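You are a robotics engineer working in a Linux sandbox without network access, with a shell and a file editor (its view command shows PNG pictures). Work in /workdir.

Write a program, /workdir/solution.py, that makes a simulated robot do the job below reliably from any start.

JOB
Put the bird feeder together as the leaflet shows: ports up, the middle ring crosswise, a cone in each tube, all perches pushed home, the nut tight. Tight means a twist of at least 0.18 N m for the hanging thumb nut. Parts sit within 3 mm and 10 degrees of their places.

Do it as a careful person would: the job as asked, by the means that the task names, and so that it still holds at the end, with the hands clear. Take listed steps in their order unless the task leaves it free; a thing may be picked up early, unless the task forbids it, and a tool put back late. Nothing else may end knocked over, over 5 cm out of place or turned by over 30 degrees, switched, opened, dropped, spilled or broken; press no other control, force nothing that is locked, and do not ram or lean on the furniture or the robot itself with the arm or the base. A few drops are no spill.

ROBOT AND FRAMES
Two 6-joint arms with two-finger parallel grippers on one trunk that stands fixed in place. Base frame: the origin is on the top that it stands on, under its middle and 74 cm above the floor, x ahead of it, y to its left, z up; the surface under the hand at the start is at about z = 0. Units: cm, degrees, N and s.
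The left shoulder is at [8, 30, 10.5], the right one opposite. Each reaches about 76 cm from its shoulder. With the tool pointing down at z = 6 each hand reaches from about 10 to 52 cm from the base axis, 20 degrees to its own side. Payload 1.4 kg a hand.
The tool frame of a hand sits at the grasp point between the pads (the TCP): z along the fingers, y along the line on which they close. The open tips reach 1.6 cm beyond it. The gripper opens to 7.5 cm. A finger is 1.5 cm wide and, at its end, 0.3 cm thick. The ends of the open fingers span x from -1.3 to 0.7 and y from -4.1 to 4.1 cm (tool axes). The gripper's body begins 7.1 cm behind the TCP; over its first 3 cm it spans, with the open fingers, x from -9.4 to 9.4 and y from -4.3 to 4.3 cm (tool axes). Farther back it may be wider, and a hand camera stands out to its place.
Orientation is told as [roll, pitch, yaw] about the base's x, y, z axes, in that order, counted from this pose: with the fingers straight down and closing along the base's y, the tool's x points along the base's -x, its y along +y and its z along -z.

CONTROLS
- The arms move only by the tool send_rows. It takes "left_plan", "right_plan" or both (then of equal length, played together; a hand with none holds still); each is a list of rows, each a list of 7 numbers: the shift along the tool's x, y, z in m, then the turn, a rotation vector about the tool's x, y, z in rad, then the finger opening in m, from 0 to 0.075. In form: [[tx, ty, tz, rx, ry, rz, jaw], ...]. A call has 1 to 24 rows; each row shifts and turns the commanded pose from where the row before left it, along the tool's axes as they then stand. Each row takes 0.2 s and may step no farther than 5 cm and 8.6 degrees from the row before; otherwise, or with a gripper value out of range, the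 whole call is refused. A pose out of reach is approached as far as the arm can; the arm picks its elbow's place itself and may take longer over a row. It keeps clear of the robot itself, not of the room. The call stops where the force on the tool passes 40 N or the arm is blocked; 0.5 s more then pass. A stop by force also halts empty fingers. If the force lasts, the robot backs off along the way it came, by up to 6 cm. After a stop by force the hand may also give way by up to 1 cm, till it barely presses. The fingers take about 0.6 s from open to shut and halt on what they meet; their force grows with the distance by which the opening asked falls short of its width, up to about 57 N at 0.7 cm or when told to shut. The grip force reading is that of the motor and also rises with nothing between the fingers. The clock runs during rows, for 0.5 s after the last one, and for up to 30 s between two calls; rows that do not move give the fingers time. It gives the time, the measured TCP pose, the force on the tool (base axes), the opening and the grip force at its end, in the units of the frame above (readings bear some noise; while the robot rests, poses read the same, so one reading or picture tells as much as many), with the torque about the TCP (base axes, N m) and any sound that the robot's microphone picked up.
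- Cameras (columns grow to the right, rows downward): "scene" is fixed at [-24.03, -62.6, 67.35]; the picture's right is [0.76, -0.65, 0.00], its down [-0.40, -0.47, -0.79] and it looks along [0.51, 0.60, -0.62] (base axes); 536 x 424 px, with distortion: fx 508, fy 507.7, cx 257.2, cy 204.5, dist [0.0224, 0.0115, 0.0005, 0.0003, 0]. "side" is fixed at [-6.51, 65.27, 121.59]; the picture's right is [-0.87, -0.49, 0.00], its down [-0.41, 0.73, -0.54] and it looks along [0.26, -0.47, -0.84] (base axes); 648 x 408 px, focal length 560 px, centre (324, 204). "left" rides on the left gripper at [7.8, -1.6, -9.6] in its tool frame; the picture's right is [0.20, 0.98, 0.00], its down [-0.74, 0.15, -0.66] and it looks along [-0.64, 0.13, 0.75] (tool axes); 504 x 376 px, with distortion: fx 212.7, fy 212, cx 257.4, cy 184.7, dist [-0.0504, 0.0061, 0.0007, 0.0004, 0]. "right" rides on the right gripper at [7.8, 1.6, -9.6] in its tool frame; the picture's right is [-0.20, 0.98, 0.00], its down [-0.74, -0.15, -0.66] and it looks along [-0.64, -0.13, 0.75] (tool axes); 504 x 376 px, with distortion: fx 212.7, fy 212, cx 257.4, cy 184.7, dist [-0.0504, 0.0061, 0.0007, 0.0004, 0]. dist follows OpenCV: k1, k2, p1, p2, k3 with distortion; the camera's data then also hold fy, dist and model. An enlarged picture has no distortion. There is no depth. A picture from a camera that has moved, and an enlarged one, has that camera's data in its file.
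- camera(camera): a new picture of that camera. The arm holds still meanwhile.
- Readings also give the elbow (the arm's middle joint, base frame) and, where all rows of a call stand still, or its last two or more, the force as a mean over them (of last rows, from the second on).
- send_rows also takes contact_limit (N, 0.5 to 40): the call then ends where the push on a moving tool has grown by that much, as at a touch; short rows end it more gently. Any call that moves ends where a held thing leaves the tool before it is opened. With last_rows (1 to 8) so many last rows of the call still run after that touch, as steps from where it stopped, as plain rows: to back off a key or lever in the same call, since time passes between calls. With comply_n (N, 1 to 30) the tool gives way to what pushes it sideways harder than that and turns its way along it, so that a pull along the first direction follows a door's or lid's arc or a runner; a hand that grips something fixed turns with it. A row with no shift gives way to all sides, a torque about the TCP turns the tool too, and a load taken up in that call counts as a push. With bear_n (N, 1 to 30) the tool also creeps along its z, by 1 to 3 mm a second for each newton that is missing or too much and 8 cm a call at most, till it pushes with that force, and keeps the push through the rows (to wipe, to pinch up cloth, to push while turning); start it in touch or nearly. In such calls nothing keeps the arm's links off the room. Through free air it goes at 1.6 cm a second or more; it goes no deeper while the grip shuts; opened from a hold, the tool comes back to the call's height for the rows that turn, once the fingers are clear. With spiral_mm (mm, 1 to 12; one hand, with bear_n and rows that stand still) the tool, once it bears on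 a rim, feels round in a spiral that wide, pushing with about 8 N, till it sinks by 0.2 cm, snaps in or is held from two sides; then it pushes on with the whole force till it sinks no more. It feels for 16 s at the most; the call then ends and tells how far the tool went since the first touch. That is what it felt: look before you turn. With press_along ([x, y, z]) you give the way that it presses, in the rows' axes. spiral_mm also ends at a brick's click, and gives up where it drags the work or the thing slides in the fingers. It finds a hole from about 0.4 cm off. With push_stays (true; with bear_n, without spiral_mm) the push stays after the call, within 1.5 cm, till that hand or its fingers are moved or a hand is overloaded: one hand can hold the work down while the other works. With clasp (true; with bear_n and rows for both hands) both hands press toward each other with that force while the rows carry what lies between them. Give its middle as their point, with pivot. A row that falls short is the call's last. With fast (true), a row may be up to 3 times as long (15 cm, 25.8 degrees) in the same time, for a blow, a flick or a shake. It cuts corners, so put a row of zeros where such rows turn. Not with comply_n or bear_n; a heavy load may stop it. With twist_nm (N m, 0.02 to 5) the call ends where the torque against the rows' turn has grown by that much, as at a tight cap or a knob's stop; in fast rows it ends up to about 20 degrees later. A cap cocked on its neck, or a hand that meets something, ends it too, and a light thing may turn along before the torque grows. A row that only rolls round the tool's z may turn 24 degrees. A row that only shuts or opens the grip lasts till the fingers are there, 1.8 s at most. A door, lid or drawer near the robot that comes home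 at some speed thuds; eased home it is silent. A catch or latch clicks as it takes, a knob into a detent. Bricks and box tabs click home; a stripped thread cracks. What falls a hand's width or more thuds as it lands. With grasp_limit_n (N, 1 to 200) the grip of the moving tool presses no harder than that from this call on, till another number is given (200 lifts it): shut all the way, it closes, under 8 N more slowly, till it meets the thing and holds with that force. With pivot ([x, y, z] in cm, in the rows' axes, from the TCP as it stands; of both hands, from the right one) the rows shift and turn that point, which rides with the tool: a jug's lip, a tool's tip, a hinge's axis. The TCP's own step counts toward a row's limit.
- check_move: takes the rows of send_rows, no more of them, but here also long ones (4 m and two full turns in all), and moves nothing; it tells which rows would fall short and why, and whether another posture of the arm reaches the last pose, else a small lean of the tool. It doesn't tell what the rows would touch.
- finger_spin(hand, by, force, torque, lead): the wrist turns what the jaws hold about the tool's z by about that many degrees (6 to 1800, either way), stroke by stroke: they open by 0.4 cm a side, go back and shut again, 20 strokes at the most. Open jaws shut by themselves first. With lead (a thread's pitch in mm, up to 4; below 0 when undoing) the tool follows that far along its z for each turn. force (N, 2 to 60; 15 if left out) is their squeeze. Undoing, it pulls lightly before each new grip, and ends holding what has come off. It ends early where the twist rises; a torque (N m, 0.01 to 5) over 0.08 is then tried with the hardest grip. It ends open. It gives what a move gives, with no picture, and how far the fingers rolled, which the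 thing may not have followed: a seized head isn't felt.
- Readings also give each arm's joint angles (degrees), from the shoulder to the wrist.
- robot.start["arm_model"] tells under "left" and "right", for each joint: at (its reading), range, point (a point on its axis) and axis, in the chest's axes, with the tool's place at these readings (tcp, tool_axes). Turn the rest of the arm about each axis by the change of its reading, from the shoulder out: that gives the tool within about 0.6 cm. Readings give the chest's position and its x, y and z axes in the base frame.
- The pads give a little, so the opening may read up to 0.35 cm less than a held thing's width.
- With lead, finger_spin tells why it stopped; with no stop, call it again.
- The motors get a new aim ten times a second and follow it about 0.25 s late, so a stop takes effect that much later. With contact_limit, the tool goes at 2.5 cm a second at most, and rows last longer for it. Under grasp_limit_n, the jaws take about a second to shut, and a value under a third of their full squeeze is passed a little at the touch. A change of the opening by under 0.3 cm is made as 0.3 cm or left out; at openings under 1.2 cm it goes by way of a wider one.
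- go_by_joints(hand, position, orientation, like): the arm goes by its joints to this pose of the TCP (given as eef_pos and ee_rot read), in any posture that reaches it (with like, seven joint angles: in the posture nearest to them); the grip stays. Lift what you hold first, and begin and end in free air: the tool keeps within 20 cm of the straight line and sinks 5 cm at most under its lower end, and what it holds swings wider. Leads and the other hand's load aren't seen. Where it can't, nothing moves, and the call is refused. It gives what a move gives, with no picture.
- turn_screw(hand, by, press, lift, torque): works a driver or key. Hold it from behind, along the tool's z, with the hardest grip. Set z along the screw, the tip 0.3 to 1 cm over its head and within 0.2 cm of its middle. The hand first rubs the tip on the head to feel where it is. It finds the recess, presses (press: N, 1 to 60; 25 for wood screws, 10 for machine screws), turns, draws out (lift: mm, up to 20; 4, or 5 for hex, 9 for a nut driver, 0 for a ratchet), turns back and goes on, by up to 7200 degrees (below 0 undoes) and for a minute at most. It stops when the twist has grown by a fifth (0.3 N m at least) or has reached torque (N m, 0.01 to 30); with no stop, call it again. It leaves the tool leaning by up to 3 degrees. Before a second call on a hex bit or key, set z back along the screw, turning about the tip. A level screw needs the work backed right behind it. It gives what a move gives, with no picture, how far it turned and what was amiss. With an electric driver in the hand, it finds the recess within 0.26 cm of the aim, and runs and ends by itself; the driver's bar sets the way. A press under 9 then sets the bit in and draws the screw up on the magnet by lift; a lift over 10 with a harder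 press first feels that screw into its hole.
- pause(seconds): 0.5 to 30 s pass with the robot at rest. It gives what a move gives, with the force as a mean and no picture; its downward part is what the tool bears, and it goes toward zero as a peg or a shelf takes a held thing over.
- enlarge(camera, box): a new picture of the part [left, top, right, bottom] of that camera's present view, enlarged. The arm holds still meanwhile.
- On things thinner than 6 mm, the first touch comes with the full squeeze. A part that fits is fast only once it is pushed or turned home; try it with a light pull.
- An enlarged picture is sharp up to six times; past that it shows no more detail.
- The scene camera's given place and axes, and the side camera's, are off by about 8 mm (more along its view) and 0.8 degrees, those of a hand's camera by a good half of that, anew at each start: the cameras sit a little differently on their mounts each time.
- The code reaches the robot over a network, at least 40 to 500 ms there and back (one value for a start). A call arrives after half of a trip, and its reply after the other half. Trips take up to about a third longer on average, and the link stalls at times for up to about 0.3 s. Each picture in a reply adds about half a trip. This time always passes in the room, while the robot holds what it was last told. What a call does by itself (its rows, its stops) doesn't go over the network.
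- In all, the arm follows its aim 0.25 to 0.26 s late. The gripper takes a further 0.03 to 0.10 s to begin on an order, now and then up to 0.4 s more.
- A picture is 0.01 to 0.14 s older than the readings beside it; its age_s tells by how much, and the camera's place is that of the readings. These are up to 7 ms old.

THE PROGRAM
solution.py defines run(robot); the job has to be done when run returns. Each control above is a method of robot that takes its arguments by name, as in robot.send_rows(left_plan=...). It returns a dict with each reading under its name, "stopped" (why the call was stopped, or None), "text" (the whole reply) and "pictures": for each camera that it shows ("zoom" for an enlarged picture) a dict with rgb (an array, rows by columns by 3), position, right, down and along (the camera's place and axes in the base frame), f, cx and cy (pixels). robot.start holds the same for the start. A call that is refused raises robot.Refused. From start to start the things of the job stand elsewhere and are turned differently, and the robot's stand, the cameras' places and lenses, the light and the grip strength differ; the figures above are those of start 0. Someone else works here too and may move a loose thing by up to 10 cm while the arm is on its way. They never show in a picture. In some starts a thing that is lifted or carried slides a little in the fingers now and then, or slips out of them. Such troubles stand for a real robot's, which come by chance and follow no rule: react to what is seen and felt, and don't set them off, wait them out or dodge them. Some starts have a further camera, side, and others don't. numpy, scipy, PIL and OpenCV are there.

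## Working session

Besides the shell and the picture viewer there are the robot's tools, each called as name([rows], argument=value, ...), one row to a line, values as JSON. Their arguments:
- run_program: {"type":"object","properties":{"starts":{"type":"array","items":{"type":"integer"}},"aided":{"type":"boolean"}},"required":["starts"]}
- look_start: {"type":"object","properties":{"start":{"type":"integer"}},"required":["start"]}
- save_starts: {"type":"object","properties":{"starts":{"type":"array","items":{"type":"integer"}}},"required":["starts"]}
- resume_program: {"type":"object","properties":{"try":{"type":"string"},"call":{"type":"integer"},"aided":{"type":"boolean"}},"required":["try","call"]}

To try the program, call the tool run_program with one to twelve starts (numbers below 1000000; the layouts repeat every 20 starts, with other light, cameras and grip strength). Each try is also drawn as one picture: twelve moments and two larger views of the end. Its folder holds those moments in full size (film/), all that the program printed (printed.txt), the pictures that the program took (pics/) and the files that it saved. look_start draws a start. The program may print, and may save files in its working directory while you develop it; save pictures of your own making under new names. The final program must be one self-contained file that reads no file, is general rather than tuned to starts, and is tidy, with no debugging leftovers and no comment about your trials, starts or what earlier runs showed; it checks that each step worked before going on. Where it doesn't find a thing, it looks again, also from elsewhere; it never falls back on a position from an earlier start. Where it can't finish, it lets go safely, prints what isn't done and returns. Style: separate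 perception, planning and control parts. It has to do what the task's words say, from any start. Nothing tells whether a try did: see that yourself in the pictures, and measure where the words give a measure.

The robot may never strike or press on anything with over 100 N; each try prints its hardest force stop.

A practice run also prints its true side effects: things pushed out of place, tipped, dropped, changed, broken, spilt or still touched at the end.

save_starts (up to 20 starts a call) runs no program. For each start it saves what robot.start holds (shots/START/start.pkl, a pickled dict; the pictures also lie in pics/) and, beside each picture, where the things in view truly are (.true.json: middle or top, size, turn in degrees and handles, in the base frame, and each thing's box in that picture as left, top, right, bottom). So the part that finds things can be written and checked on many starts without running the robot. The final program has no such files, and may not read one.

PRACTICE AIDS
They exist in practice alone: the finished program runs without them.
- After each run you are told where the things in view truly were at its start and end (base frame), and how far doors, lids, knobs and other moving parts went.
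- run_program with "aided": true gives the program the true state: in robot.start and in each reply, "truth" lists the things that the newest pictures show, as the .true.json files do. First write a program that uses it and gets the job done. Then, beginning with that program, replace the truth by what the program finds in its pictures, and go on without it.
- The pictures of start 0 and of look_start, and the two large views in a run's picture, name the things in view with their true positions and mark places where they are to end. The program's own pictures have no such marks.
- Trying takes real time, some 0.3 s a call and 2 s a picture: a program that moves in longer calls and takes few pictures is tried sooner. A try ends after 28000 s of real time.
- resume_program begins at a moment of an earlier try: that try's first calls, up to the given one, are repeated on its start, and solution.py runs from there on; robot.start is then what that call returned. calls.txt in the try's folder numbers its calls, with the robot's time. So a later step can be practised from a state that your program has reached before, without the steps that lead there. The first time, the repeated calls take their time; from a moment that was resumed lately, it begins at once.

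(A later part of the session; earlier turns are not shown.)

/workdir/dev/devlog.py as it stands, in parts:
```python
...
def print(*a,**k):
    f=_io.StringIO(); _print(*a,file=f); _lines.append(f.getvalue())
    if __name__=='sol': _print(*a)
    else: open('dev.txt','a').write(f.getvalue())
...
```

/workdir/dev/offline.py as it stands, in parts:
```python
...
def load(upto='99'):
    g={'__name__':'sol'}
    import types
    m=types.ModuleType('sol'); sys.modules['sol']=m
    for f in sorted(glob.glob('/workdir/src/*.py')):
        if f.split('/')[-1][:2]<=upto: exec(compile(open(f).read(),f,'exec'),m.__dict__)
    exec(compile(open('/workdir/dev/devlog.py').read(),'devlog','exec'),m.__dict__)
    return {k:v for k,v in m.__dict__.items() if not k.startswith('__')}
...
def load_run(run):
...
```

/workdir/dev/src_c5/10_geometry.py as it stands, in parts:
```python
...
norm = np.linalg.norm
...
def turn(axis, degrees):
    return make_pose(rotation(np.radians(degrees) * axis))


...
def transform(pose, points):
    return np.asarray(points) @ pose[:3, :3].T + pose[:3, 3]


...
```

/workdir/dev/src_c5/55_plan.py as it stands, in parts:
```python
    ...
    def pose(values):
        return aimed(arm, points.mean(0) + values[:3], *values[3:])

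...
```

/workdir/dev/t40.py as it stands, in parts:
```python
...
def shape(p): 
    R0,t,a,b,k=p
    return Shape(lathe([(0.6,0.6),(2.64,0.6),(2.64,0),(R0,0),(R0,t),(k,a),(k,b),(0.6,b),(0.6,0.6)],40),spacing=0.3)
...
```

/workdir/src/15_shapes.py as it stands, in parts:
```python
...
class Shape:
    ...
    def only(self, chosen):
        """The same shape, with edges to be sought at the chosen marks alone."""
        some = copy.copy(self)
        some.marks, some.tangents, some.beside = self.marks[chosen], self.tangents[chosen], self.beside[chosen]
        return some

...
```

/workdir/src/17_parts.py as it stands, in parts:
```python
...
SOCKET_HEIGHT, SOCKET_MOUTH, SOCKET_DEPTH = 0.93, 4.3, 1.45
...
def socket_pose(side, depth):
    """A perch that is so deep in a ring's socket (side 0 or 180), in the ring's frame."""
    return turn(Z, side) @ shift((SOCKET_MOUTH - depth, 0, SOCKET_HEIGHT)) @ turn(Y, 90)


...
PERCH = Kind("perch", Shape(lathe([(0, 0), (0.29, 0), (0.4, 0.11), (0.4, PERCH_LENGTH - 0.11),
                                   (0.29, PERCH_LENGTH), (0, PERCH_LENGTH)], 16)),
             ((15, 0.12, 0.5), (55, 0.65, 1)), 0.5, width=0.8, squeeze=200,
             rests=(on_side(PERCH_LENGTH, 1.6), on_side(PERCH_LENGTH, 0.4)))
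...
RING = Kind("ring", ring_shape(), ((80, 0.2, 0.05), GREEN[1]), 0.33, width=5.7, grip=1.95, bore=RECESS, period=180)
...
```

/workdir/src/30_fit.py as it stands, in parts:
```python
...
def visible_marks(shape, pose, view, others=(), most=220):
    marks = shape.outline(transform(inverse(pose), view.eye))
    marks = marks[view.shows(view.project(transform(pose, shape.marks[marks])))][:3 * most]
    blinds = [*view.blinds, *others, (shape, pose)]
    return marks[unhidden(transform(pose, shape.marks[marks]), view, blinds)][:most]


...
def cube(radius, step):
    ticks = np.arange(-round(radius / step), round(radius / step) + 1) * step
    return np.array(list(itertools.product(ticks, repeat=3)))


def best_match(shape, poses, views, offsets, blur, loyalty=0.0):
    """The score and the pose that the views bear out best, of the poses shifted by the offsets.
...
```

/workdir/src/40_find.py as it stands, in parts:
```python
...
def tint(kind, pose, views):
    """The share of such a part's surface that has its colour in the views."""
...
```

```bash
cd /workdir; cat src/80_job.py; cat dev/devlog.py dev/main.py dev/build.sh dev/res.sh dev/ed.py
```

```text
# ======================================================================================
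# The job
# ======================================================================================

ATTEMPTS = 6
MOST_STROKES = 120
TIGHT = 0.3                             # N m, well over what the nut needs
FLEX = 0.055                            # cm for each N by which two arms bend beyond their readings


class Assembly(Bench):
    """Builds the feeder in the order of the leaflet."""

    def __init__(self, robot):
        super().__init__(robot)
        self.over_rod = False           # whether a part has come near the rod since the last was seated

    def loose(self, *kinds):
        """The loose parts of the first of these kinds of which there are any."""
        for _ in range(3):
            for kind in kinds:
                parts = [part for part in self.scene.parts if part.kind is kind]
                if parts:
                    return parts
            self.search()
        raise Trouble(f"no {kinds[0].name} to be found")

    def sight_socket(self, perch, ring, mouth, loose):
        """The socket's mouth as the perch's arm has to reckon it, and the perch's tip from there."""
        own = perch.carrier.look(np.r_[perch.points, [ring.middle]])
        other = ring.carrier.look(np.r_[perch.points, ring.surroundings(0)])
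        seen_perch, seen_ring = relate(perch, ring, own, other, loose)
        if seen_perch.support < 0.7 * PERCH.proof or seen_ring.support < RING.proof:
            raise Trouble("a perch and its ring aren't to be seen together")
        if loose:
            perch.place = seen_perch.pose
        e = inverse(seen_ring.pose @ mouth) @ seen_perch.pose; print("   rel", e[:3, 3], np.degrees(e[:2, 2]))  # DEV
        return seen_ring.pose @ mouth, (inverse(seen_ring.pose @ mouth) @ seen_perch.pose)[:3, 3]

    def press(self, perch, socket, stages):
        """Presses the perch into the socket with one (force, depth) after the other."""
        pusher, holder = perch.carrier, perch.carrier.partner
        for force, depth in stages:
            tool = socket @ shift(-(depth + FLEX * force) * Z) @ inverse(perch.pose)
            pusher.exert(-force * socket[:3, 2], socket[:3, 3])
            holder.exert(force * socket[:3, 2], socket[:3, 3])
            play({pusher: pusher.path_through([tool]), holder: [holder.q_goal]}, 1)

    def start_perch(self, perch, ring, mouth):
        """Gets the perch's tip into the socket, whose pose it returns."""
        pusher, socket = perch.carrier, ring.place @ mouth
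        for attempt in range(10):
            pusher.settle(socket @ shift((0.8 if attempt else 1.3) * Z) @ inverse(perch.pose))
            socket, tip = self.sight_socket(perch, ring, mouth, True)
            if norm(tip[:2]) < 0.3:
                pusher.settle(socket @ shift(0.3 * Z) @ inverse(perch.pose), 0.1)
                self.press(perch, socket, [(0, 0.3), (4, 0.5)])
                _, tip = self.sight_socket(perch, ring, mouth, False)
                if norm(tip[:2]) < 0.18 and tip[2] < -0.16:
                    return socket
                self.press(perch, socket, [(0, 0)])
        raise Trouble("a perch didn't find its socket")

    def measure_perch(self, ring, side):
        """How deep the perch is in its socket, as the free hand sees it; None if it isn't there."""
        arm, socket = ring.carrier.partner, ring.place @ socket_pose(side, 0)
        marks, eyes = transform(socket, np.outer((0.5, 3, 5.5), Z)), []
        blinds = [(ring.kind.shape, ring.place), *hand_shapes(ring.carrier.place, ring.carrier.width)]

        def liking(eye):
            return 1 - abs(unit(eye - marks[1]) @ socket[:3, 2]) - any(norm(eye - used) < 8 for used in eyes)

        for _ in range(2):
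            self.go(arm, lookout(Space(arm, self.scene), marks, (19, 27), liking, blinds), polite=False)
            view = arm.look(np.r_[ring.surroundings(0.5), [transform(socket, 7 * Z)]])
            if depth := perch_depth(ring, side, view):
                return depth
            eyes.append(view.eye)
        return None

    def push_home(self, perch, ring, side, socket):
        """Pushes a started perch in, and again harder while it is seen to stand out too far."""
        pusher = perch.carrier
        for most in (25, 31, 35):
            if perch.carrier is None:
                self.go(pusher, pusher.chain.reach(tool @ shift(-3 * Z)), polite=False)
                pusher.set_jaw(opening_for(PERCH))
                pusher.settle(tool)
                self.grasp(pusher, perch)
            with suppress(Trouble):
                self.press(perch, socket, [(0.35 * most, 0.7), (0.6 * most, 1.1), (0.8 * most, 1.4), (most, 1.5),
                                           (0.5 * most, 1.5)])
            self.press(perch, socket, [(0, 1.5)])
            tool = pusher.goal
            self.let_go(perch, shift(-3 * tool[:3, 2]))
            depth = self.measure_perch(ring, side)
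            if depth is None:
                self.lose(perch)
                raise Trouble("a perch isn't in its socket")
            if depth > SOCKET_DEPTH - 0.17:
                return
        print(f"Not done: a perch stands {10 * (SOCKET_DEPTH - depth):.0f} mm short of home.")

    def fit_perch(self, ring):
        """Fetches a perch with the other hand and pushes it home in a held ring."""
        holder, pusher = ring.carrier, ring.carrier.partner
        side = 180 if ring.kind is RING else 0
        perch = self.fetch([part for part in self.scene.parts if part.kind is PERCH], [pusher])
        if perch.pose[0, 2] > 0:
            about = shift(PERCH_LENGTH * Z) @ turn(X, 180)
            perch.pose, perch.origin = perch.pose @ about, perch.origin @ about
        holder.set_jaw(0, grasp_limit_n=200)
        place, mouth = meeting(self.scene, ring, perch, side)
        self.go(holder, holder.chain.reach(place @ inverse(ring.pose)))
        self.see_held(ring)
        self.go(pusher, pusher.chain.reach(ring.place @ mouth @ shift(3 * Z) @ inverse(perch.pose)), polite=False)
        with pusher.backing_out():
            socket = self.start_perch(perch, ring, mouth)
        self.push_home(perch, ring, side, socket)
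        self.scene.parts.remove(perch)
        ring.kind = RINGS[RINGS.index(ring.kind) + 1]

    def ready_ring(self):
        """A ring with both its perches."""
        if self.loose(*RINGS[::-1])[0].kind is not FULL_RING:
            self.loose(PERCH)
            ring = self.fetch(self.loose(*RINGS[::-1]), self.arms)
            while ring.kind is not FULL_RING:
                self.fit_perch(ring)

    def take_for_rod(self, kind, seat):
        """Gets such a part into a hand in a way that suits the rod; returns it and its yaw there."""
        for _ in range(4):
            parts = self.loose(kind)
            if kind is NUT:
                self.inspect_nut(parts[0])
            ways = threading_ways(self.scene, kind, self.scene.base.place @ seat)
            print("   ways", len(ways), round(ways[0][0], 2), ways[0][1].name, round(ways[0][3]))  # DEV
            if parts[0].carrier is None:
                if choice := handiest(self.scene, parts, ways):
                    arm, part, part.pose, grasp, yaw = choice
                    self.take(arm, part, part.pose @ grasp)
                    return part, yaw
                parts = [self.fetch(parts, self.arms)]
            places = (staging_place(self.scene, parts[0], arm, grasp) for _, arm, grasp, _ in ways[::8])
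            place = next((place for place in places if place is not None), None)
            if place is None:
                break
            self.put(parts[0], place)
        raise Trouble(f"no way to take the {kind.name} to the rod")

    def see_base(self, arm):
        base = self.scene.base
        guess = find_stack(base, [arm.look(base.surroundings(2.5))])
        if guess.support < BASE.proof:
            raise Trouble("the base isn't where it was")
        base.pose = shift(guess.pose[:3, 3] * (1, 1, 0)) @ turn(Z, heading(guess.pose[:3, 0]))

    def take_places(self, arm, tools, height):
        """Brings a hand to the first of its poses at the rod, and the other where it sees the rod from the side."""
        foot, postures = self.scene.base.place[:3, 3], [arm.chain.reach(tool) for tool in tools]
        self.make_way(arm, postures)
        self.go(arm, postures[0])

        def liking(eye):
            return (0.4 + 0.6 * abs(unit((eye - foot) * (1, 1, 0)) @ tools[0][:3, 1]) ** 2
                    - abs(eye[2] - ROD_TOP + 4) / 60 - max(0, 20 - norm((eye - foot)[:2])) / 15)

        marks = foot + np.outer((0, height, ROD_TOP + 3), Z)
        self.go(arm.partner, lookout(Space(arm.partner, self.scene, partner=postures), marks, (20, 32), liking), False)
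        self.see_base(arm.partner)

    def sight_rod(self, part, height):
        """The base's foot, by the rod at that height, as the arm that holds the part has to reckon it."""
        arm, base = part.carrier, self.scene.base
        points = np.r_[part.surroundings(0.3), transform(base.place, np.outer((height, max(height - 5, 0)), Z))]
        seen_part, seen_base = relate(part, base, arm.look(points), arm.partner.look(points))
        if seen_part.support < 0.7 * part.kind.proof or seen_base.support < BASE.proof:
            raise Trouble(f"the {part.kind.name} and the rod aren't to be seen together")
        part.place = seen_part.pose
        foot = transform(seen_base.pose, height * Z) - height * Z
        print("   rel", part.place[:3, 3] - foot, np.degrees(part.place[:2, 2]))  # DEV
        return foot

    def thread(self, part, yaw):
        """Gets the held part onto the rod's tip. Returns the base's foot as its arm reckons it."""
        arm, foot, entry = part.carrier, self.scene.base.place[:3, 3], ROD_TOP - part.kind.bore
        for attempt in range(8):
            arm.settle(holding(part, foot + (ROD_TOP + (0.5 if attempt else 1.2)) * Z, yaw))
            foot = self.sight_rod(part, ROD_TOP)
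            if attempt and norm((part.place[:3, 3] - foot)[:2]) < 0.3:
                arm.settle(holding(part, foot + (entry + 0.25) * Z, yaw), 0.1)
                arm.line(holding(part, foot + (entry - 0.8) * Z, yaw), 2)
                if arm.lag[2] > 0.3:
                    arm.bear_down((2, 0), part.middle)
                offset = part.place[:3, 3] - self.sight_rod(part, ROD_TOP)
                if norm(offset[:2]) < 0.6 and offset[2] < entry - 0.3:
                    return foot
        raise Trouble(f"the {part.kind.name} didn't go over the rod")

    def feel_down(self, part, foot, heights, yaw):
        """Lowers a part from height to height; tells whether it went freely all the way."""
        for height in heights:
            part.carrier.line(holding(part, foot + height * Z, yaw), 5)
            if part.carrier.lag[2] > 0.55:
                print("   jam", height, part.carrier.lag)  # DEV
                return False
        return True

    def lower(self, part, foot, height, yaw):
        """Brings a threaded part down over the rod's shoulder to its seat at that height."""
        arm = part.carrier
        heights = np.arange(min(ROD_SHOULDER + 0.9, part.place[2, 3] + 1), max(ROD_SHOULDER - 2.2, height + 0.8), -0.7)
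        for twist in (0, 6, -6, 12, -12):
            if self.feel_down(part, foot, heights, yaw + twist):
                break
        else:
            raise Trouble(f"the {part.kind.name} sticks on the rod")
        arm.line(holding(part, foot + (height + 1.1) * Z, yaw + twist), 6)
        foot = self.sight_rod(part, height)
        arm.line(holding(part, foot + (height + 0.7) * Z, yaw + twist), 3)
        arm.line(holding(part, foot + (height + 0.1) * Z, yaw + twist), 2)
        arm.bear_down((1.5, 0) if part.kind in (CONE, WASHER) else (3, 8, 3, 0), part.middle)

    def stroke(self, arm, spot, degrees, force):
        """Bears down on the gripped nut, so that the base stays put, and turns it; tells if it got tight."""
        arm.bear_down((0.4 * force, force), spot + Z)
        tight = arm.swing(spot, degrees, twist_nm=TIGHT)
        print("   stroke", DEV.calls, tight, arm.lag, arm.force, arm.torque, [(t["centre"], t["yaw"], t["tilt"]) for t in DEV.true("base")])  # DEV
        if not tight:
            arm.bear_down((0.4 * force, 0), spot + Z)
        return tight

    def leave(self, part):
        """Lets go of a part on the rod, where it has yet to be seen."""
        self.let_go(part, shift(-6 * part.carrier.place[:3, 2]))
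        self.lose(part)

    def bring(self, kind, seat):
        """Fetches such a part and leaves it on the rod."""
        if len(self.lost) > self.unfound:
            self.search()
        if kind is FULL_RING:
            self.ready_ring()
        part, yaw = self.take_for_rod(kind, seat)
        arm, foot, height = part.carrier, self.scene.base.place[:3, 3], seat[2, 3]
        yaws = [yaw]
        if kind is NUT:
            yaws = stroke_range(self.scene, arm, angle_between(part.pose[:3, 2], -Z), (height, ROD_TOP + 2.5))
        self.take_places(arm, [holding(part, foot + z * Z, yaws[0]) for z in np.linspace(ROD_TOP + 2.5, height, 5)]
                         + [holding(part, foot + height * Z, yaw) for yaw in yaws[::-6]], height)
        self.over_rod = True
        self.see_held(part)
        print("   palm", palm_gap(part).round(2))  # DEV
        with arm.backing_out():
            foot = self.thread(part, yaws[0])
            if kind is NUT:
                self.stroke(arm, (arm.goal @ part.pose)[:3, 3], yaws[-1] - yaws[0], 7)
            elif height < ROD_TOP - 12 and palm_gap(part) < 0.6:
                raise Trouble(f"the {kind.name} sits too deep in the hand")
            else:
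                self.lower(part, foot, height, yaw)
        self.leave(part)

    def reseat(self, kind, seat, place):
        """Takes hold of a part that is on the rod but off its seat, and sets it down anew."""
        _, arm, grasp, yaw = threading_ways(self.scene, kind, self.scene.base.place @ seat)[0]
        spin = yaw - heading(place[:3, 0])
        part = Part(kind, place @ turn(Z, spin - wrapped(spin, kind.period)))
        tool = shift(place[:3, 3]) @ turn(Z, heading(part.place[:3, 0])) @ grasp
        self.take_places(arm, [tool @ shift(-5 * Z), tool], seat[2, 3])
        self.lost.remove(kind)
        self.scene.parts.append(part)
        arm.settle(tool)
        self.grasp(arm, part)
        self.see_held(part)
        arm.line(shift(0.8 * Z) @ arm.goal, 3)
        self.lower(part, self.sight_rod(part, seat[2, 3]), seat[2, 3], yaw)
        self.leave(part)

    def see_threaded(self, kind, seat):
        """The pose of such a part on the rod; None if there is none."""
        base, views = self.scene.base, []
        part = Part(kind, base.place @ seat)
        marks = np.r_[part.middle + lattice(X, Y, kind.radius, kind.radius), [part.middle + 4 * Z, base.middle]]
        for arm in self.arms:
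            views += self.views_of(arm, marks, (17, 32), lambda eye: 1 - abs(unit(eye - part.middle)[2] - 0.3) / 3)
        if not views:
            raise Trouble("the rod can't be seen")
        guess = find_threaded(part, base, views)
        return guess.pose if guess.support > max(kind.proof, 0.35) else None

    def mount(self, kind, height, angle):
        """Puts such a part on the rod, unless it is there already, and sees to it that it sits right."""
        base, seat = self.scene.base, shift(height * Z) @ turn(Z, angle)
        if not self.over_rod or kind not in self.lost or self.see_threaded(kind, seat) is None:
            self.over_rod = False
            self.bring(kind, seat)
        for _ in range(3):
            self.see_base(max(self.arms, key=lambda arm: norm(arm.place[:2, 3] - base.middle[:2])))
            place = self.see_threaded(kind, seat)
            print("   TRUE", [(t["name"][-5:], t["centre"], t["yaw"], t["tilt"]) for t in sorted(DEV.truth or [], key=lambda t: -t["centre"][2] - 99 * ("base" in t["name"])) if norm(t["centre"][:2] - base.middle[:2]) < 3][:3])  # DEV
            if place is None:
                break
            if is_seated(kind, inverse(base.place @ seat) @ place):
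                self.lost.remove(kind)
                base.kind, self.over_rod = base.kind.joined(kind, seat, period=180), False
                return
            self.reseat(kind, seat, place)
        raise Trouble(f"the {kind.name} isn't on its seat")

    def tighten(self):
        """Screws the nut down, stroke by stroke, till it is tight on the washer."""
        options = [(stroke_range(self.scene, arm, tilt, (NUT_SEAT, NUT_START)), arm, tilt)
                   for arm in self.arms for tilt in (60, 52, 68)]
        yaws, arm, tilt = max(options, key=lambda option: len(option[0]))
        spot, sweep = transform(self.scene.base.place, (NUT_SEAT + NUT_START) / 2 * Z), yaws[0] - yaws[-1]
        print("   strokes", arm.name, tilt, yaws[0], yaws[-1])  # DEV
        self.take_places(arm, [grasp_of(NUT, yaw, tilt, spot) for yaw in np.linspace(yaws[-1], yaws[0], 7)], NUT_SEAT)
        for _ in range(MOST_STROKES):
            views = [arm.look(spot + Z + cube(2.5, 2.5))]
            arm.swing(spot, sweep)
            nut = find_screwed_nut(spot, views + [arm.look(spot + Z + cube(2.5, 2.5))])
            if nut.support < NUT.proof:
                raise Trouble("the nut isn't to be seen on the rod")
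            spot = nut.pose[:3, 3]
            down = spot[2] < NUT_SEAT + 0.35
            arm.settle(grasp_of(NUT, yaws[0], tilt, spot), 0.12)
            arm.set_jaw(0, grasp_limit_n=NUT.squeeze)
            tight = self.stroke(arm, spot, -sweep, 12 if down else 7)
            arm.set_jaw(opening_for(NUT))
            if _ % 5 == 4: DEV.check(self, "stroke%d" % _)  # DEV
            if tight:
                arm.line(arm.goal @ shift(-5 * Z))
                return
        raise Trouble("the nut doesn't get tight")

    def free_hands(self):
        """Sets down what the hands hold."""
        for arm in self.arms:
            part, arm.push = self.scene.held_by(arm), NO_PUSH
            if part is None or arm.width < 0.3 or arm.jaw:
                arm.set_jaw(max(arm.jaw, arm.width + 1.8))
                if part:
                    self.lose(part)
            elif norm((part.middle - self.scene.base.middle)[:2]) < 1.5 and part.place[2, 3] < ROD_TOP - 0.3:
                self.leave(part)
            else:
                self.put(part, spare_place(self.scene, part))
            arm.jaw = OPEN

    def persist(self, step, *arguments):
        """Does a step; after trouble it frees the hands, finds the base anew and does the step again."""
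        for attempt in range(ATTEMPTS):
            try:
                if attempt and self.leaflet is not None:
                    self.free_hands()
                    self.square_up()
                return step(*arguments)
            except Trouble as trouble:
                print("!!", DEV.calls, trouble)  # DEV
                DEV.check(self, "trouble")  # DEV
                last = trouble
        raise last

    def withdraw(self):
        """Frees both hands and takes them clear of the feeder."""
        with suppress(Trouble):
            self.free_hands()
        for arm in self.arms:
            with suppress(Trouble):
                self.go(arm, arm.home)


def run(robot):
    job = Assembly(robot)
    steps = [("finding the parts", job.survey), ("finding the rod", job.square_up),
             *((f"mounting a {step[0].name}", job.mount, *step) for step in LEAFLET),
             ("tightening the nut", job.tighten)]
    try:
        while steps:
            job.persist(*steps[0][1:])
            del steps[0]
        print("The feeder is put together and its nut is tight.")
    except Trouble as trouble:
        print(f"Stopped, as {trouble}. Not done: {', '.join(step[0] for step in steps)}.")
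    if job.scene:
        job.withdraw()

import pickle as _pk, time as _time, io as _io, base64 as _b64, zlib as _zl, traceback as _tb
class _Dev:
    def __init__(s): s.views=[]; s.moves=[]; s.tag=''; s.truth=None; s.calls=0; s.t0=_time.time(); s.reply=None; s.fits=[]; s.notes=[]; s.checks={}; s.arms=[]
    def view(s,arm,view,reply):
        s.calls+=1; view.h=arm.name if arm else 'fixed'; view.tag=s.tag; view.call=s.calls; view.truth=s.truth=reply.get('truth')
        view.hands=[(a.place,a.width) for a in ((arm,arm.partner) if arm else ())]
        view.index=len(s.views); s.views.append({k:(cv2.imencode('.png',v)[1] if k=='rgb' else v) for k,v in view.__dict__.items() if k not in('blinds','edges','grain','hsv','free') and not k.startswith('_')})
    def move(s,arm,plan,options,reply):
        s.calls+=1; s.truth=reply.get('truth'); s.reply=reply
        s.moves.append(dict(call=s.calls,h=arm.name,tag=s.tag,opt=options,aim=arm.aim,told=arm.told,q=arm.q,q_goal=arm.q_goal,pose=arm.place,goal=arm.goal,d={k:v for k,v in reply.items() if k!='pictures'}))
        extra=[l for l in reply['text'].split('\n') if not l.startswith(('left_','right_','chest','time_s','left joints allow','right joints allow','stops so far'))]
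        if extra: print('   [%d]'%s.calls,arm.name,' | '.join(extra)[:200])
    def fit(s,guesses,views,marks):
        rec=dict(tag=s.tag,call=s.calls,poses=[g.pose for g in guesses],support=[g.support for g in guesses],views=[])
        for j,v in enumerate(views):
            px=[];su=[]
            for i,g in enumerate(guesses):
                m=marks[i*len(views)+j]
                if len(m)>2:
                    _,p,n,ga=project_marks(g.shape,g.pose,m,v); px.append(p); su.append(nearest_edges(v,p,n,np.hypot(.02*norm(ga,axis=1),.9))[1])
            rec['views'].append((getattr(v,'index',None),v.pose,np.concatenate(px).astype(np.float32) if px else np.zeros((0,2)),np.concatenate(su).astype(np.float16) if px else np.zeros(0)))
        s.fits.append(rec)
    def true(s,word):
        return [t for t in s.truth or [] if word in t['name']]
    def check(s,job,label):
        job.label=label; G=globals(); names={id(v):k for k,v in G.items() if isinstance(v,(Kind,Shape)) or (isinstance(v,type) and v.__module__==Kind.__module__)}
        class P(_pk.Pickler):
            def persistent_id(p,o): return 'robot' if o is job.robot else names.get(id(o))
        for v in [a.lens for a in job.arms]+list(job.fixed.values()): v.rgb=v.rgb*0; v.__dict__.pop('hsv',0)
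        f=_io.BytesIO(); P(f).dump(job); s.checks[s.calls]=(label,_b64.b64encode(_zl.compress(f.getvalue())).decode()); s.tag=label
        print('== call',s.calls,label,'t=%.0f'%(s.reply['time_s'] if s.reply else 0),'real',round(_time.time()-s.t0))
    def restore(s,robot):
        G=globals()
        if 'STATE' not in G: return None
        class U(_pk.Unpickler):
            def persistent_load(u,k): return robot if k=='robot' else G[k]
        job=U(_io.BytesIO(_zl.decompress(_b64.b64decode(STATE[1])))).load(); s.arms=job.arms; s.calls=STATE[0]
        for a in job.arms: a.__dict__.setdefault("push",NO_PUSH)
        return job
    def save(s,job=None):
        arms=[dict(name=a.name,offsets=a.offsets,camera=a.camera,mount=a.mount,chain=a.chain.__dict__,motors=a.motors.__dict__) for a in s.arms]
        _pk.dump(dict(views=s.views,moves=s.moves,arms=arms,fits=s.fits,notes=s.notes,checks=s.checks),open('log.pkl','wb')); print('real',round(_time.time()-s.t0),'cpu',round(_time.process_time()),'calls',s.calls,'pics',len(s.views))
DEV=_Dev()
_print=print; _lines=[]
def print(*a,**k):
    f=_io.StringIO(); _print(*a,file=f); _lines.append(f.getvalue())
    if __name__=='sol': _print(*a)
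    else: open('dev.txt','a').write(f.getvalue())
np.set_printoptions(precision=2,suppress=True,linewidth=200)
def run(robot):
    try: main(robot)
    except Exception: print(_tb.format_exc())
    DEV.save(); _print(''.join([l for l in _lines if l.startswith('==')][-1:]+[l[:110].strip()+'\n' for l in _lines if l.startswith('!!')][-4:]),''.join(_lines)[-160:])
def main(robot):
    b=DEV.restore(robot); again=b is not None and getattr(b,'label','').startswith('trouble')
    if b is None: b=Assembly(robot); b.step=0
    steps=[(b.survey,),(b.square_up,)]+[(b.mount,*s) for s in LEAFLET]+[(b.tighten,)]
    if again and b.leaflet is not None: b.persist(lambda:(b.free_hands(),b.square_up()))
    try:
        while b.step<min(len(steps),globals().get('LAST',99)):
            b.persist(*steps[b.step]); b.step+=1; DEV.check(b,'step%d'%b.step)
    except Trouble as t: print('!! GAVE UP',t)
    b.withdraw(); print('END step',b.step)
#!/bin/bash
# build.sh [experiment.py]: development build with logging
cd /workdir; cat src/*.py dev/devlog.py $@ > solution.py; python3 -m py_compile solution.py; date
#!/bin/bash
# res.sh RUN CALL [exp]
cd /workdir; dev/build.sh ${3:-dev/main.py}; python3 dev/state.py $1 $2
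def sub(path,a,b,n=1):
    import glob; path=glob.glob('/workdir/src/'+path+'*')[0] if '/' not in path else path
    s=open(path).read(); assert a in s,(path,a); open(path,'w').write(s.replace(a,b,n))
def between(path,a,b,new):
    import glob; path=glob.glob('/workdir/src/'+path+'*')[0] if '/' not in path else path
    s=open(path).read(); i=s.index(a); j=s.index(b,i) if b else len(s); open(path,'w').write(s[:i]+new+s[j:])
```

```bash
cd /workdir; cp -r src dev/src_c6; cat dev/offline.py dev/t42.py dev/state.py; grep -h "handiest" runs/025_*/dev.txt | awk '{print $3}' | sort -n | tr '\n' ' '; echo; grep -h "seek tube" runs/025_*/dev.txt | sed 's/([^)]*)//g; s/\/[0-9.]*//g' | tr '\n' ';'
```

```text
import glob,pickle,sys,time
def load(upto='99'):
    g={'__name__':'sol'}
    import types
    m=types.ModuleType('sol'); sys.modules['sol']=m
    for f in sorted(glob.glob('/workdir/src/*.py')):
        if f.split('/')[-1][:2]<=upto: exec(compile(open(f).read(),f,'exec'),m.__dict__)
    exec(compile(open('/workdir/dev/devlog.py').read(),'devlog','exec'),m.__dict__)
    return {k:v for k,v in m.__dict__.items() if not k.startswith('__')}
globals().update(load())
np.set_printoptions(precision=2,suppress=True,linewidth=200)
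class Obj: pass
def load_run(run):
    if '/' not in run: run=sorted(glob.glob(f'/workdir/runs/{run}*'))[0]
    L=pickle.load(open(run+'/log.pkl','rb')); V=[]
    for d in L['views']:
        v=View.__new__(View); v.__dict__.update(d); v.blinds=[]; v._ridges={}; V.append(v)
        if v.rgb.ndim<3: v.rgb=cv2.imdecode(v.rgb,1)
        for p,w in d.get('hands',[]): v.blinds+=hand_shapes(p,w)
    L['views']=V; A={}
    for d in L['arms']:
        a=Obj(); a.__dict__.update(d)
        for k in('chain','motors'): c=Chain.__new__(Chain); c.__dict__.update(d[k]); setattr(a,k,c)
        A[a.name]=a
    L['arms']=A
    return L
def sheet(ims,cols,out='/workdir/dev/m.png',labels=None,flip=True):
    h=max(i.shape[0] for i in ims); w=max(i.shape[1] for i in ims); W=np.zeros((h*((len(ims)+cols-1)//cols),w*cols,3),np.uint8)
    for k,i in enumerate(ims):
        W[h*(k//cols):h*(k//cols)+i.shape[0],w*(k%cols):w*(k%cols)+i.shape[1]]=i[::-1,::-1] if flip else i
        if labels: cv2.putText(W,str(labels[k]),(w*(k%cols)+3,h*(k//cols)+13),0,.45,(255,0,0),1,cv2.LINE_AA)
    cv2.imwrite(out,W[...,::-1])

def overlay(view,px,su,scale=1,crop=None):
    im=view.rgb; o=np.zeros(2)
    if crop and len(px):
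        c=(px.min(0)+px.max(0))/2; half=max((px.max(0)-px.min(0)).max()/2*1.15,20); o=c-half; scale=crop/(2*half)
        im=cv2.warpAffine(im,np.array([[scale,0,-o[0]*scale],[0,scale,-o[1]*scale]]),(crop,crop),flags=cv2.INTER_CUBIC)
    else: im=cv2.warpAffine(im,np.array([[scale,0,0],[0,scale,0.]]),(int(im.shape[1]*scale),int(im.shape[0]*scale)),flags=cv2.INTER_LINEAR)
    for p,s in zip((px-o)*scale,su): cv2.circle(im,tuple(int(x) for x in p*16),12,(255,255,255) if s>.4 else (255,0,0),-1,cv2.LINE_AA,4)
    return im
def fit_images(rec,V,**k): return [overlay(V[i],px,su,**k) for i,_,px,su in rec['views']]
def rectify(v,T,a,b,ra,rb,o=np.zeros(3),s=50):
    A,B=np.meshgrid(np.arange(ra[0],ra[1],1/s),np.arange(rb[0],rb[1],1/s))
    im=read_pixels(v.rgb,v.project(transform(T,o+A[...,None]*a+B[...,None]*b))); im=np.uint8(255*(im/255.)**.6)
    for k in range(int(np.ceil(ra[0])),int(ra[1])+1):
        for m in range(int(np.ceil(rb[0])),int(rb[1])+1): cv2.circle(im,(int((k-ra[0])*s),int((m-rb[0])*s)),1,(255,0,0) if k and m else (0,255,0),-1)
        cv2.putText(im,str(k),(int((k-ra[0])*s),10),0,.35,(255,0,0),1)
    for m in range(int(np.ceil(rb[0])),int(rb[1])+1): cv2.putText(im,str(m),(0,int((m-rb[0])*s)),0,.35,(255,0,0),1)
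    return im
def load_check(run,call):
    import io,zlib,base64
    L=pickle.load(open(glob.glob(f'/workdir/runs/{run}*')[0]+'/log.pkl','rb')); G=sys.modules['sol'].__dict__
    class U(pickle.Unpickler):
        def persistent_load(u,k): return None if k=='robot' else G[k]
    return U(io.BytesIO(zlib.decompress(base64.b64decode(L['checks'][call][1])))).load()
"replays relate on stored pictures with perturbed priors"
from offline import *
import os,sol; sol.print=lambda *a:None
rng=np.random.default_rng(1); want=sys.argv[1].split(','); ims=[]; lab=[]
def stack(n,lift=0.25):
    k=BASE
    for i,(kind,h,a) in enumerate(LEAFLET[:n]): k=k.joined(kind,shift((h+lift*(i==n-1 and kind is TUBE))*Z)@turn(Z,a),period=180)
    return k
ST={}
for s in sys.argv[3:]:
    L=load_run('025_start'+s); V=L['views']; steps=sorted((c,int(l[4:])) for c,(l,_) in L['checks'].items() if l.startswith('step')); cnt=0; prev=None
    for r in L['fits']:
        if len(r['poses'])!=2 or len(r['views'])!=2: continue
        own,other=[V[i] for i,*_ in r['views']]
        if other.call!=own.call+1 or own.width>7: continue
        n=max(k for c,k in steps if c<r['call'])-2; kind=PERCH if own.width<1 else LEAFLET[n][0]
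        if kind.name not in want: continue
        height=ROD_TOP if r['poses'][0][2,3]>21.5 else LEAFLET[n][1]
        if kind not in (PERCH,TUBE) and height<ROD_TOP: continue
        cnt+=1
        if os.environ.get('ONLY') and str(r['call']) not in os.environ['ONLY'].split(','): continue
        if cnt%int(sys.argv[2]): continue
        a,b=Obj(),Obj(); a.place,b.place=own.hands[0][0],own.hands[1][0]
        part=Part(kind,np.eye(4),a); part.place=r['poses'][0]
        if kind is WASHER: part.pose=inverse(grasp_of(WASHER,0,38))
        piv=shift(FINGER_TIPS); part.pose=shift(rng.normal(0,.12,3)*(1,0,1))@piv@turn(Y,rng.normal(0,2.5))@inverse(piv)@part.pose
        tp=other.pose@inverse(r['views'][1][1])@r['poses'][1]
        if kind is PERCH: target=Part(RING,np.eye(4),b); target.place=tp
        else:
            if n not in ST: ST[n]=stack(n)
            last=[f for f in L['fits'] if f['call']<own.call and len(f['poses'])==1 and norm(f['poses'][0][:3,3]-tp[:3,3])<3][-1]['poses'][0]
            target=Part(ST[n],shift(last[:3,3]*(1,1,0))@turn(Z,heading(last[:3,0])))
        t0=time.time(); g=relate(part,target,own,other,True,height)
        if kind is PERCH: rel=transform(inverse(g[1].pose)@g[0].pose,0*Z); old=transform(inverse(r['poses'][1])@r['poses'][0],0*Z); extra=(rel-old,round(angle_between((inverse(g[1].pose)@g[0].pose)[:3,2],(inverse(r['poses'][1])@r['poses'][0])[:3,2]),1))
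        else:
            rel=transform(g[0].pose,kind.middle)-transform(g[1].pose,height*Z)+height*Z
            T=own.truth or []; B=[t for t in T if 'base' in t['name']]; P=[t for t in T if kind.name in t['name'] and norm(t['centre']-transform(g[0].pose,kind.middle))<2]
            extra=('err',rel-(np.subtract(P[0]['centre'],B[0]['centre'])+(0,0,12.4))) if P and B else ('rel',rel,np.degrees(g[0].pose[:2,2]).round())
        print(s,r['call'],kind.name,round(height),np.array(r['support']),np.array([x.support for x in g]),*extra,'%.1fs'%(time.time()-t0))
        for i,_,px,su in DEV.fits[-1]['views']: ims.append(overlay(V[i],px,su,scale=330/V[i].rgb.shape[1])); lab.append(V[i].call)
sheet(ims[:24],6,labels=lab)
"state.py RUN CALL: appends that checkpoint to solution.py"
import sys,pickle,glob
L=pickle.load(open(glob.glob(f'/workdir/runs/{sys.argv[1]}*')[0]+'/log.pkl','rb')); c=int(sys.argv[2])
open('/workdir/solution.py','a').write(f'\nSTATE=({c},"{L["checks"][c][1]}")\n'); print(L['checks'][c][0],len(L['checks'][c][1]))
0.22 0.27 0.27 0.32 0.35 0.41 0.47 0.48 0.48 0.48 0.49 0.49 0.49 0.49 0.49 0.5 0.51 0.52 0.53 0.53 0.53 0.53 0.53 0.53 0.53 0.53 0.54 0.55 0.55 0.55 0.56 0.56 0.57 0.57 0.57 0.57 0.59 0.6 0.64 0.66 0.68 0.68 0.69 0.69 0.69 0.69 0.7 0.7 0.7 0.71 0.71 0.71 0.71 0.72 0.73 0.75 0.75 0.75 0.77 0.77 0.92 1.0 1.0 
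  seek tube 0.58 0.51 0.50 0.20 0.19;  seek tube 0.60 0.56 0.51 0.18 0.16;  seek tube 0.60 0.52 0.23 0.20 0.17;  seek tube 0.29 0.25 0.24;  seek tube 0.52 0.44 0.42 0.18 0.18;  seek tube 0.54 0.50 0.18 0.17 0.13;  seek tube 0.35 0.24 0.23;  seek tube 0.54 0.52 0.45 0.18 0.16;  seek tube 0.55 0.45 0.17 0.15 0.14;  seek tube 0.30 0.28 0.27;  seek tube 0.53 0.51 0.45 0.15 0.15;  seek tube 0.56 0.51 0.24 0.17;  seek tube 0.58 0.47 0.25 0.15;  seek tube 0.57 0.53 0.48 0.17 0.17;  seek tube 0.58 0.17 0.15 0.14;  seek tube 0.36 0.25 0.12;  seek tube 0.60 0.17 0.15;  seek tube 0.59 0.19 0.13;  seek tube 0.58 0.15 0.13;  seek tube 0.58 0.16 0.15;  seek tube 0.63 0.19 0.16;  seek tube 0.59 0.21 0.16;  seek tube 0.61 0.15 0.13;  seek tube 0.62 0.24 0.24;  seek tube 0.61 0.20 0.17;  seek tube 0.61 0.21 0.16;  seek tube 0.65 0.17 0.11;  seek tube 0.58 0.20 0.14;  seek tube 0.63 0.17 0.11;  seek tube 0.60 0.20 0.15;  seek tube 0.62 0.18 0.16;  seek tube 0.59 0.18 0.13;  seek tube 0.56 0.18 0.15;  seek tube 0.42 0.39 0.37 0.18 0.15;  seek tube 0.51 0.50 0.17 0.17;  seek tube 0.47 0.39 0.38 0.20 0.12;  seek tube 0.54 0.50 0.50 0.23 0.22;  seek tube 0.59 0.56 0.53 0.19 0.18;  seek tube 0.48 0.45 0.39 0.17 0.16;  seek tube 0.49 0.48 0.45 0.22 0.18;  seek tube 0.54 0.51 0.17 0.17;  seek tube 0.52 0.48 0.47 0.20 0.16;  seek tube 0.53 0.44 0.42 0.20 0.19;  seek tube 0.49 0.45 0.22 0.20 0.20;  seek tube 0.32 0.30 0.28;  seek tube 0.44 0.44 0.25 0.19;  seek tube 0.49 0.47 0.23 0.18;  seek tube 0.57 0.55 0.54 0.22 0.19;  seek tube 0.56 0.49 0.47 0.25 0.17;
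```

```bash
cd /workdir/dev; cat > t44.py <<'E'
"perch presence test on all ring fits"
from offline import *
import sol; sol.print=lambda *a:None
STUB=PERCH.shape.only(PERCH.shape.marks[:,2]>SOCKET_DEPTH+0.2)
def score(pose,side,views):
    poses=[pose@turn(Z,yaw)@socket_pose(side,SOCKET_DEPTH) for yaw in range(-8,9,2)]
    n=sum(len(visible_marks(STUB,poses[4],v,[(RING.shape,pose)],100)) for v in views)
    s,p=best_match(STUB,poses,views,cube(0.2,0.1),0.07)
    return round(float(s),2),n,round(float(tint(PERCH,p,views)),2)
R={}
for s in sys.argv[1:]:
    L=load_run('025_start'+s); V=L['views']
    for r in L['fits']:
        if len(r['poses'])!=1 or r['support'][0]<.33 or r['poses'][0][2,3]>1: continue
        vs=[V[i] for i,*_ in r['views']]; p=r['poses'][0]
        if vs[0].width<7: continue
        T={t['name']+str(np.round(t['centre'])):t for v in vs for t in v.truth or []}.values()
        rings=[t for t in T if 'ring' in t['name'] and norm(t['centre']-transform(p,RING.middle))<2.5 and t['centre'][2]<2.5]
        if not rings: continue
        for side in (0,180):
            want=rings[0]['centre']+6.05*(p@turn(Z,side))[:3,0]
            has=any('perch' in t['name'] and norm(t['centre']-want)<1.5 for t in T)
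            R.setdefault((len(vs)>1,has),[]).append((*score(p,side,vs),s,r['call']))
for k,v in R.items():
    v.sort(); print(k,len(v),v[:8] if k[1] else v[-8:],np.median([x[0] for x in v]),'fewest',sorted(x[1] for x in v)[:5])
E
time python3 t44.py 40 41 44 46 47 48 49 50 51 53 54 55; grep -l "seek tube 0.49/[0-9.]*([^)]*) 0.45/[0-9.]*([^)]*) 0.22" ../runs/025*/dev.txt; python3 - <<'E'
from offline import *
import collections
R=collections.defaultdict(list)
for s in (40,41,44,46,47,48,49,50,51,53,54,55):
    L=pickle.load(open(f'/workdir/runs/025_start{s}/log.pkl','rb'))
    n=[x for x in L['notes'] if x[0]=='shift' and x[2] is None]
    print(s,len(n),np.percentile([x[4] for x in n],[0,20,50,90]),np.percentile([norm(x[5]) for x in n],[0,50,100]))
E
```

```text
(True, False) 147 [(0.16, 235, 0.77, '41', 440), (0.16, 235, 0.77, '41', 440), (0.16, 238, 0.71, '41', 1238), (0.17, 182, 0.0, '50', 671), (0.19, 237, 0.53, '44', 1350), (0.24, 239, 0.63, '44', 2905), (0.34, 192, 0.01, '44', 2905), (0.37, 193, 0.05, '44', 1350)] 0.04 fewest [96, 102, 107, 115, 118]
(False, False) 72 [(0.13, 44, 0.2, '41', 1690), (0.15, 17, 0.0, '44', 903), (0.15, 41, 0.12, '41', 1555), (0.16, 6, 0.0, '40', 723), (0.17, 22, 0.0, '41', 1831), (0.18, 27, 0.27, '53', 476), (0.2, 10, 0.0, '41', 879), (0.29, 25, 0.0, '41', 624)] 0.04 fewest [0, 0, 6, 10, 14]
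(True, True) 25 [(0.4, 188, 0.4, '40', 643), (0.41, 187, 0.41, '40', 643), (0.45, 236, 0.64, '53', 1477), (0.48, 201, 0.64, '44', 1899), (0.48, 201, 0.64, '44', 1899), (0.51, 202, 0.69, '41', 621), (0.52, 237, 0.67, '44', 1473), (0.52, 237, 0.67, '44', 1473)] 0.55 fewest [76, 76, 96, 96, 149]
(False, True) 48 [(0.1, 0, 0.0, '41', 879), (0.1, 0, 0.02, '50', 804), (0.11, 0, 0.0, '44', 290), (0.14, 0, 0.0, '49', 786), (0.14, 3, 0.25, '49', 1129), (0.17, 0, 0.0, '50', 288), (0.18, 0, 0.0, '46', 304), (0.19, 4, 0.01, '40', 723)] 0.615 fewest [0, 0, 0, 0, 0]
../runs/025_start53/dev.txt
40 81 [0.32 0.58 0.65 0.68] [0.85 1.27 4.46]
41 125 [0.28 0.39 0.44 0.49] [0.6  0.95 1.62]
44 322 [0.22 0.49 0.52 0.64] [0.6  1.62 1.9 ]
46 91 [0.32 0.6  0.63 0.7 ] [0.42 1.5  4.17]
47 28 [0.35 0.63 0.64 0.65] [1.9  1.9  5.53]
48 72 [0.42 0.55 0.71 0.72] [0.67 0.95 1.34]
49 84 [0.23 0.37 0.42 0.46] [0.85 1.5  1.82]
50 85 [0.22 0.39 0.56 0.65] [1.2  1.5  4.21]
51 44 [0.3  0.46 0.47 0.56] [0.  0.3 1.7]
53 82 [0.21 0.38 0.4  0.6 ] [0.3  2.16 2.42]
54 91 [0.17 0.38 0.46 0.49] [0.3  1.53 2.18]
55 76 [0.33 0.58 0.61 0.63] [0.42 1.34 1.62]
real	0m57.929s
user	0m54.287s
sys	0m3.829s
```

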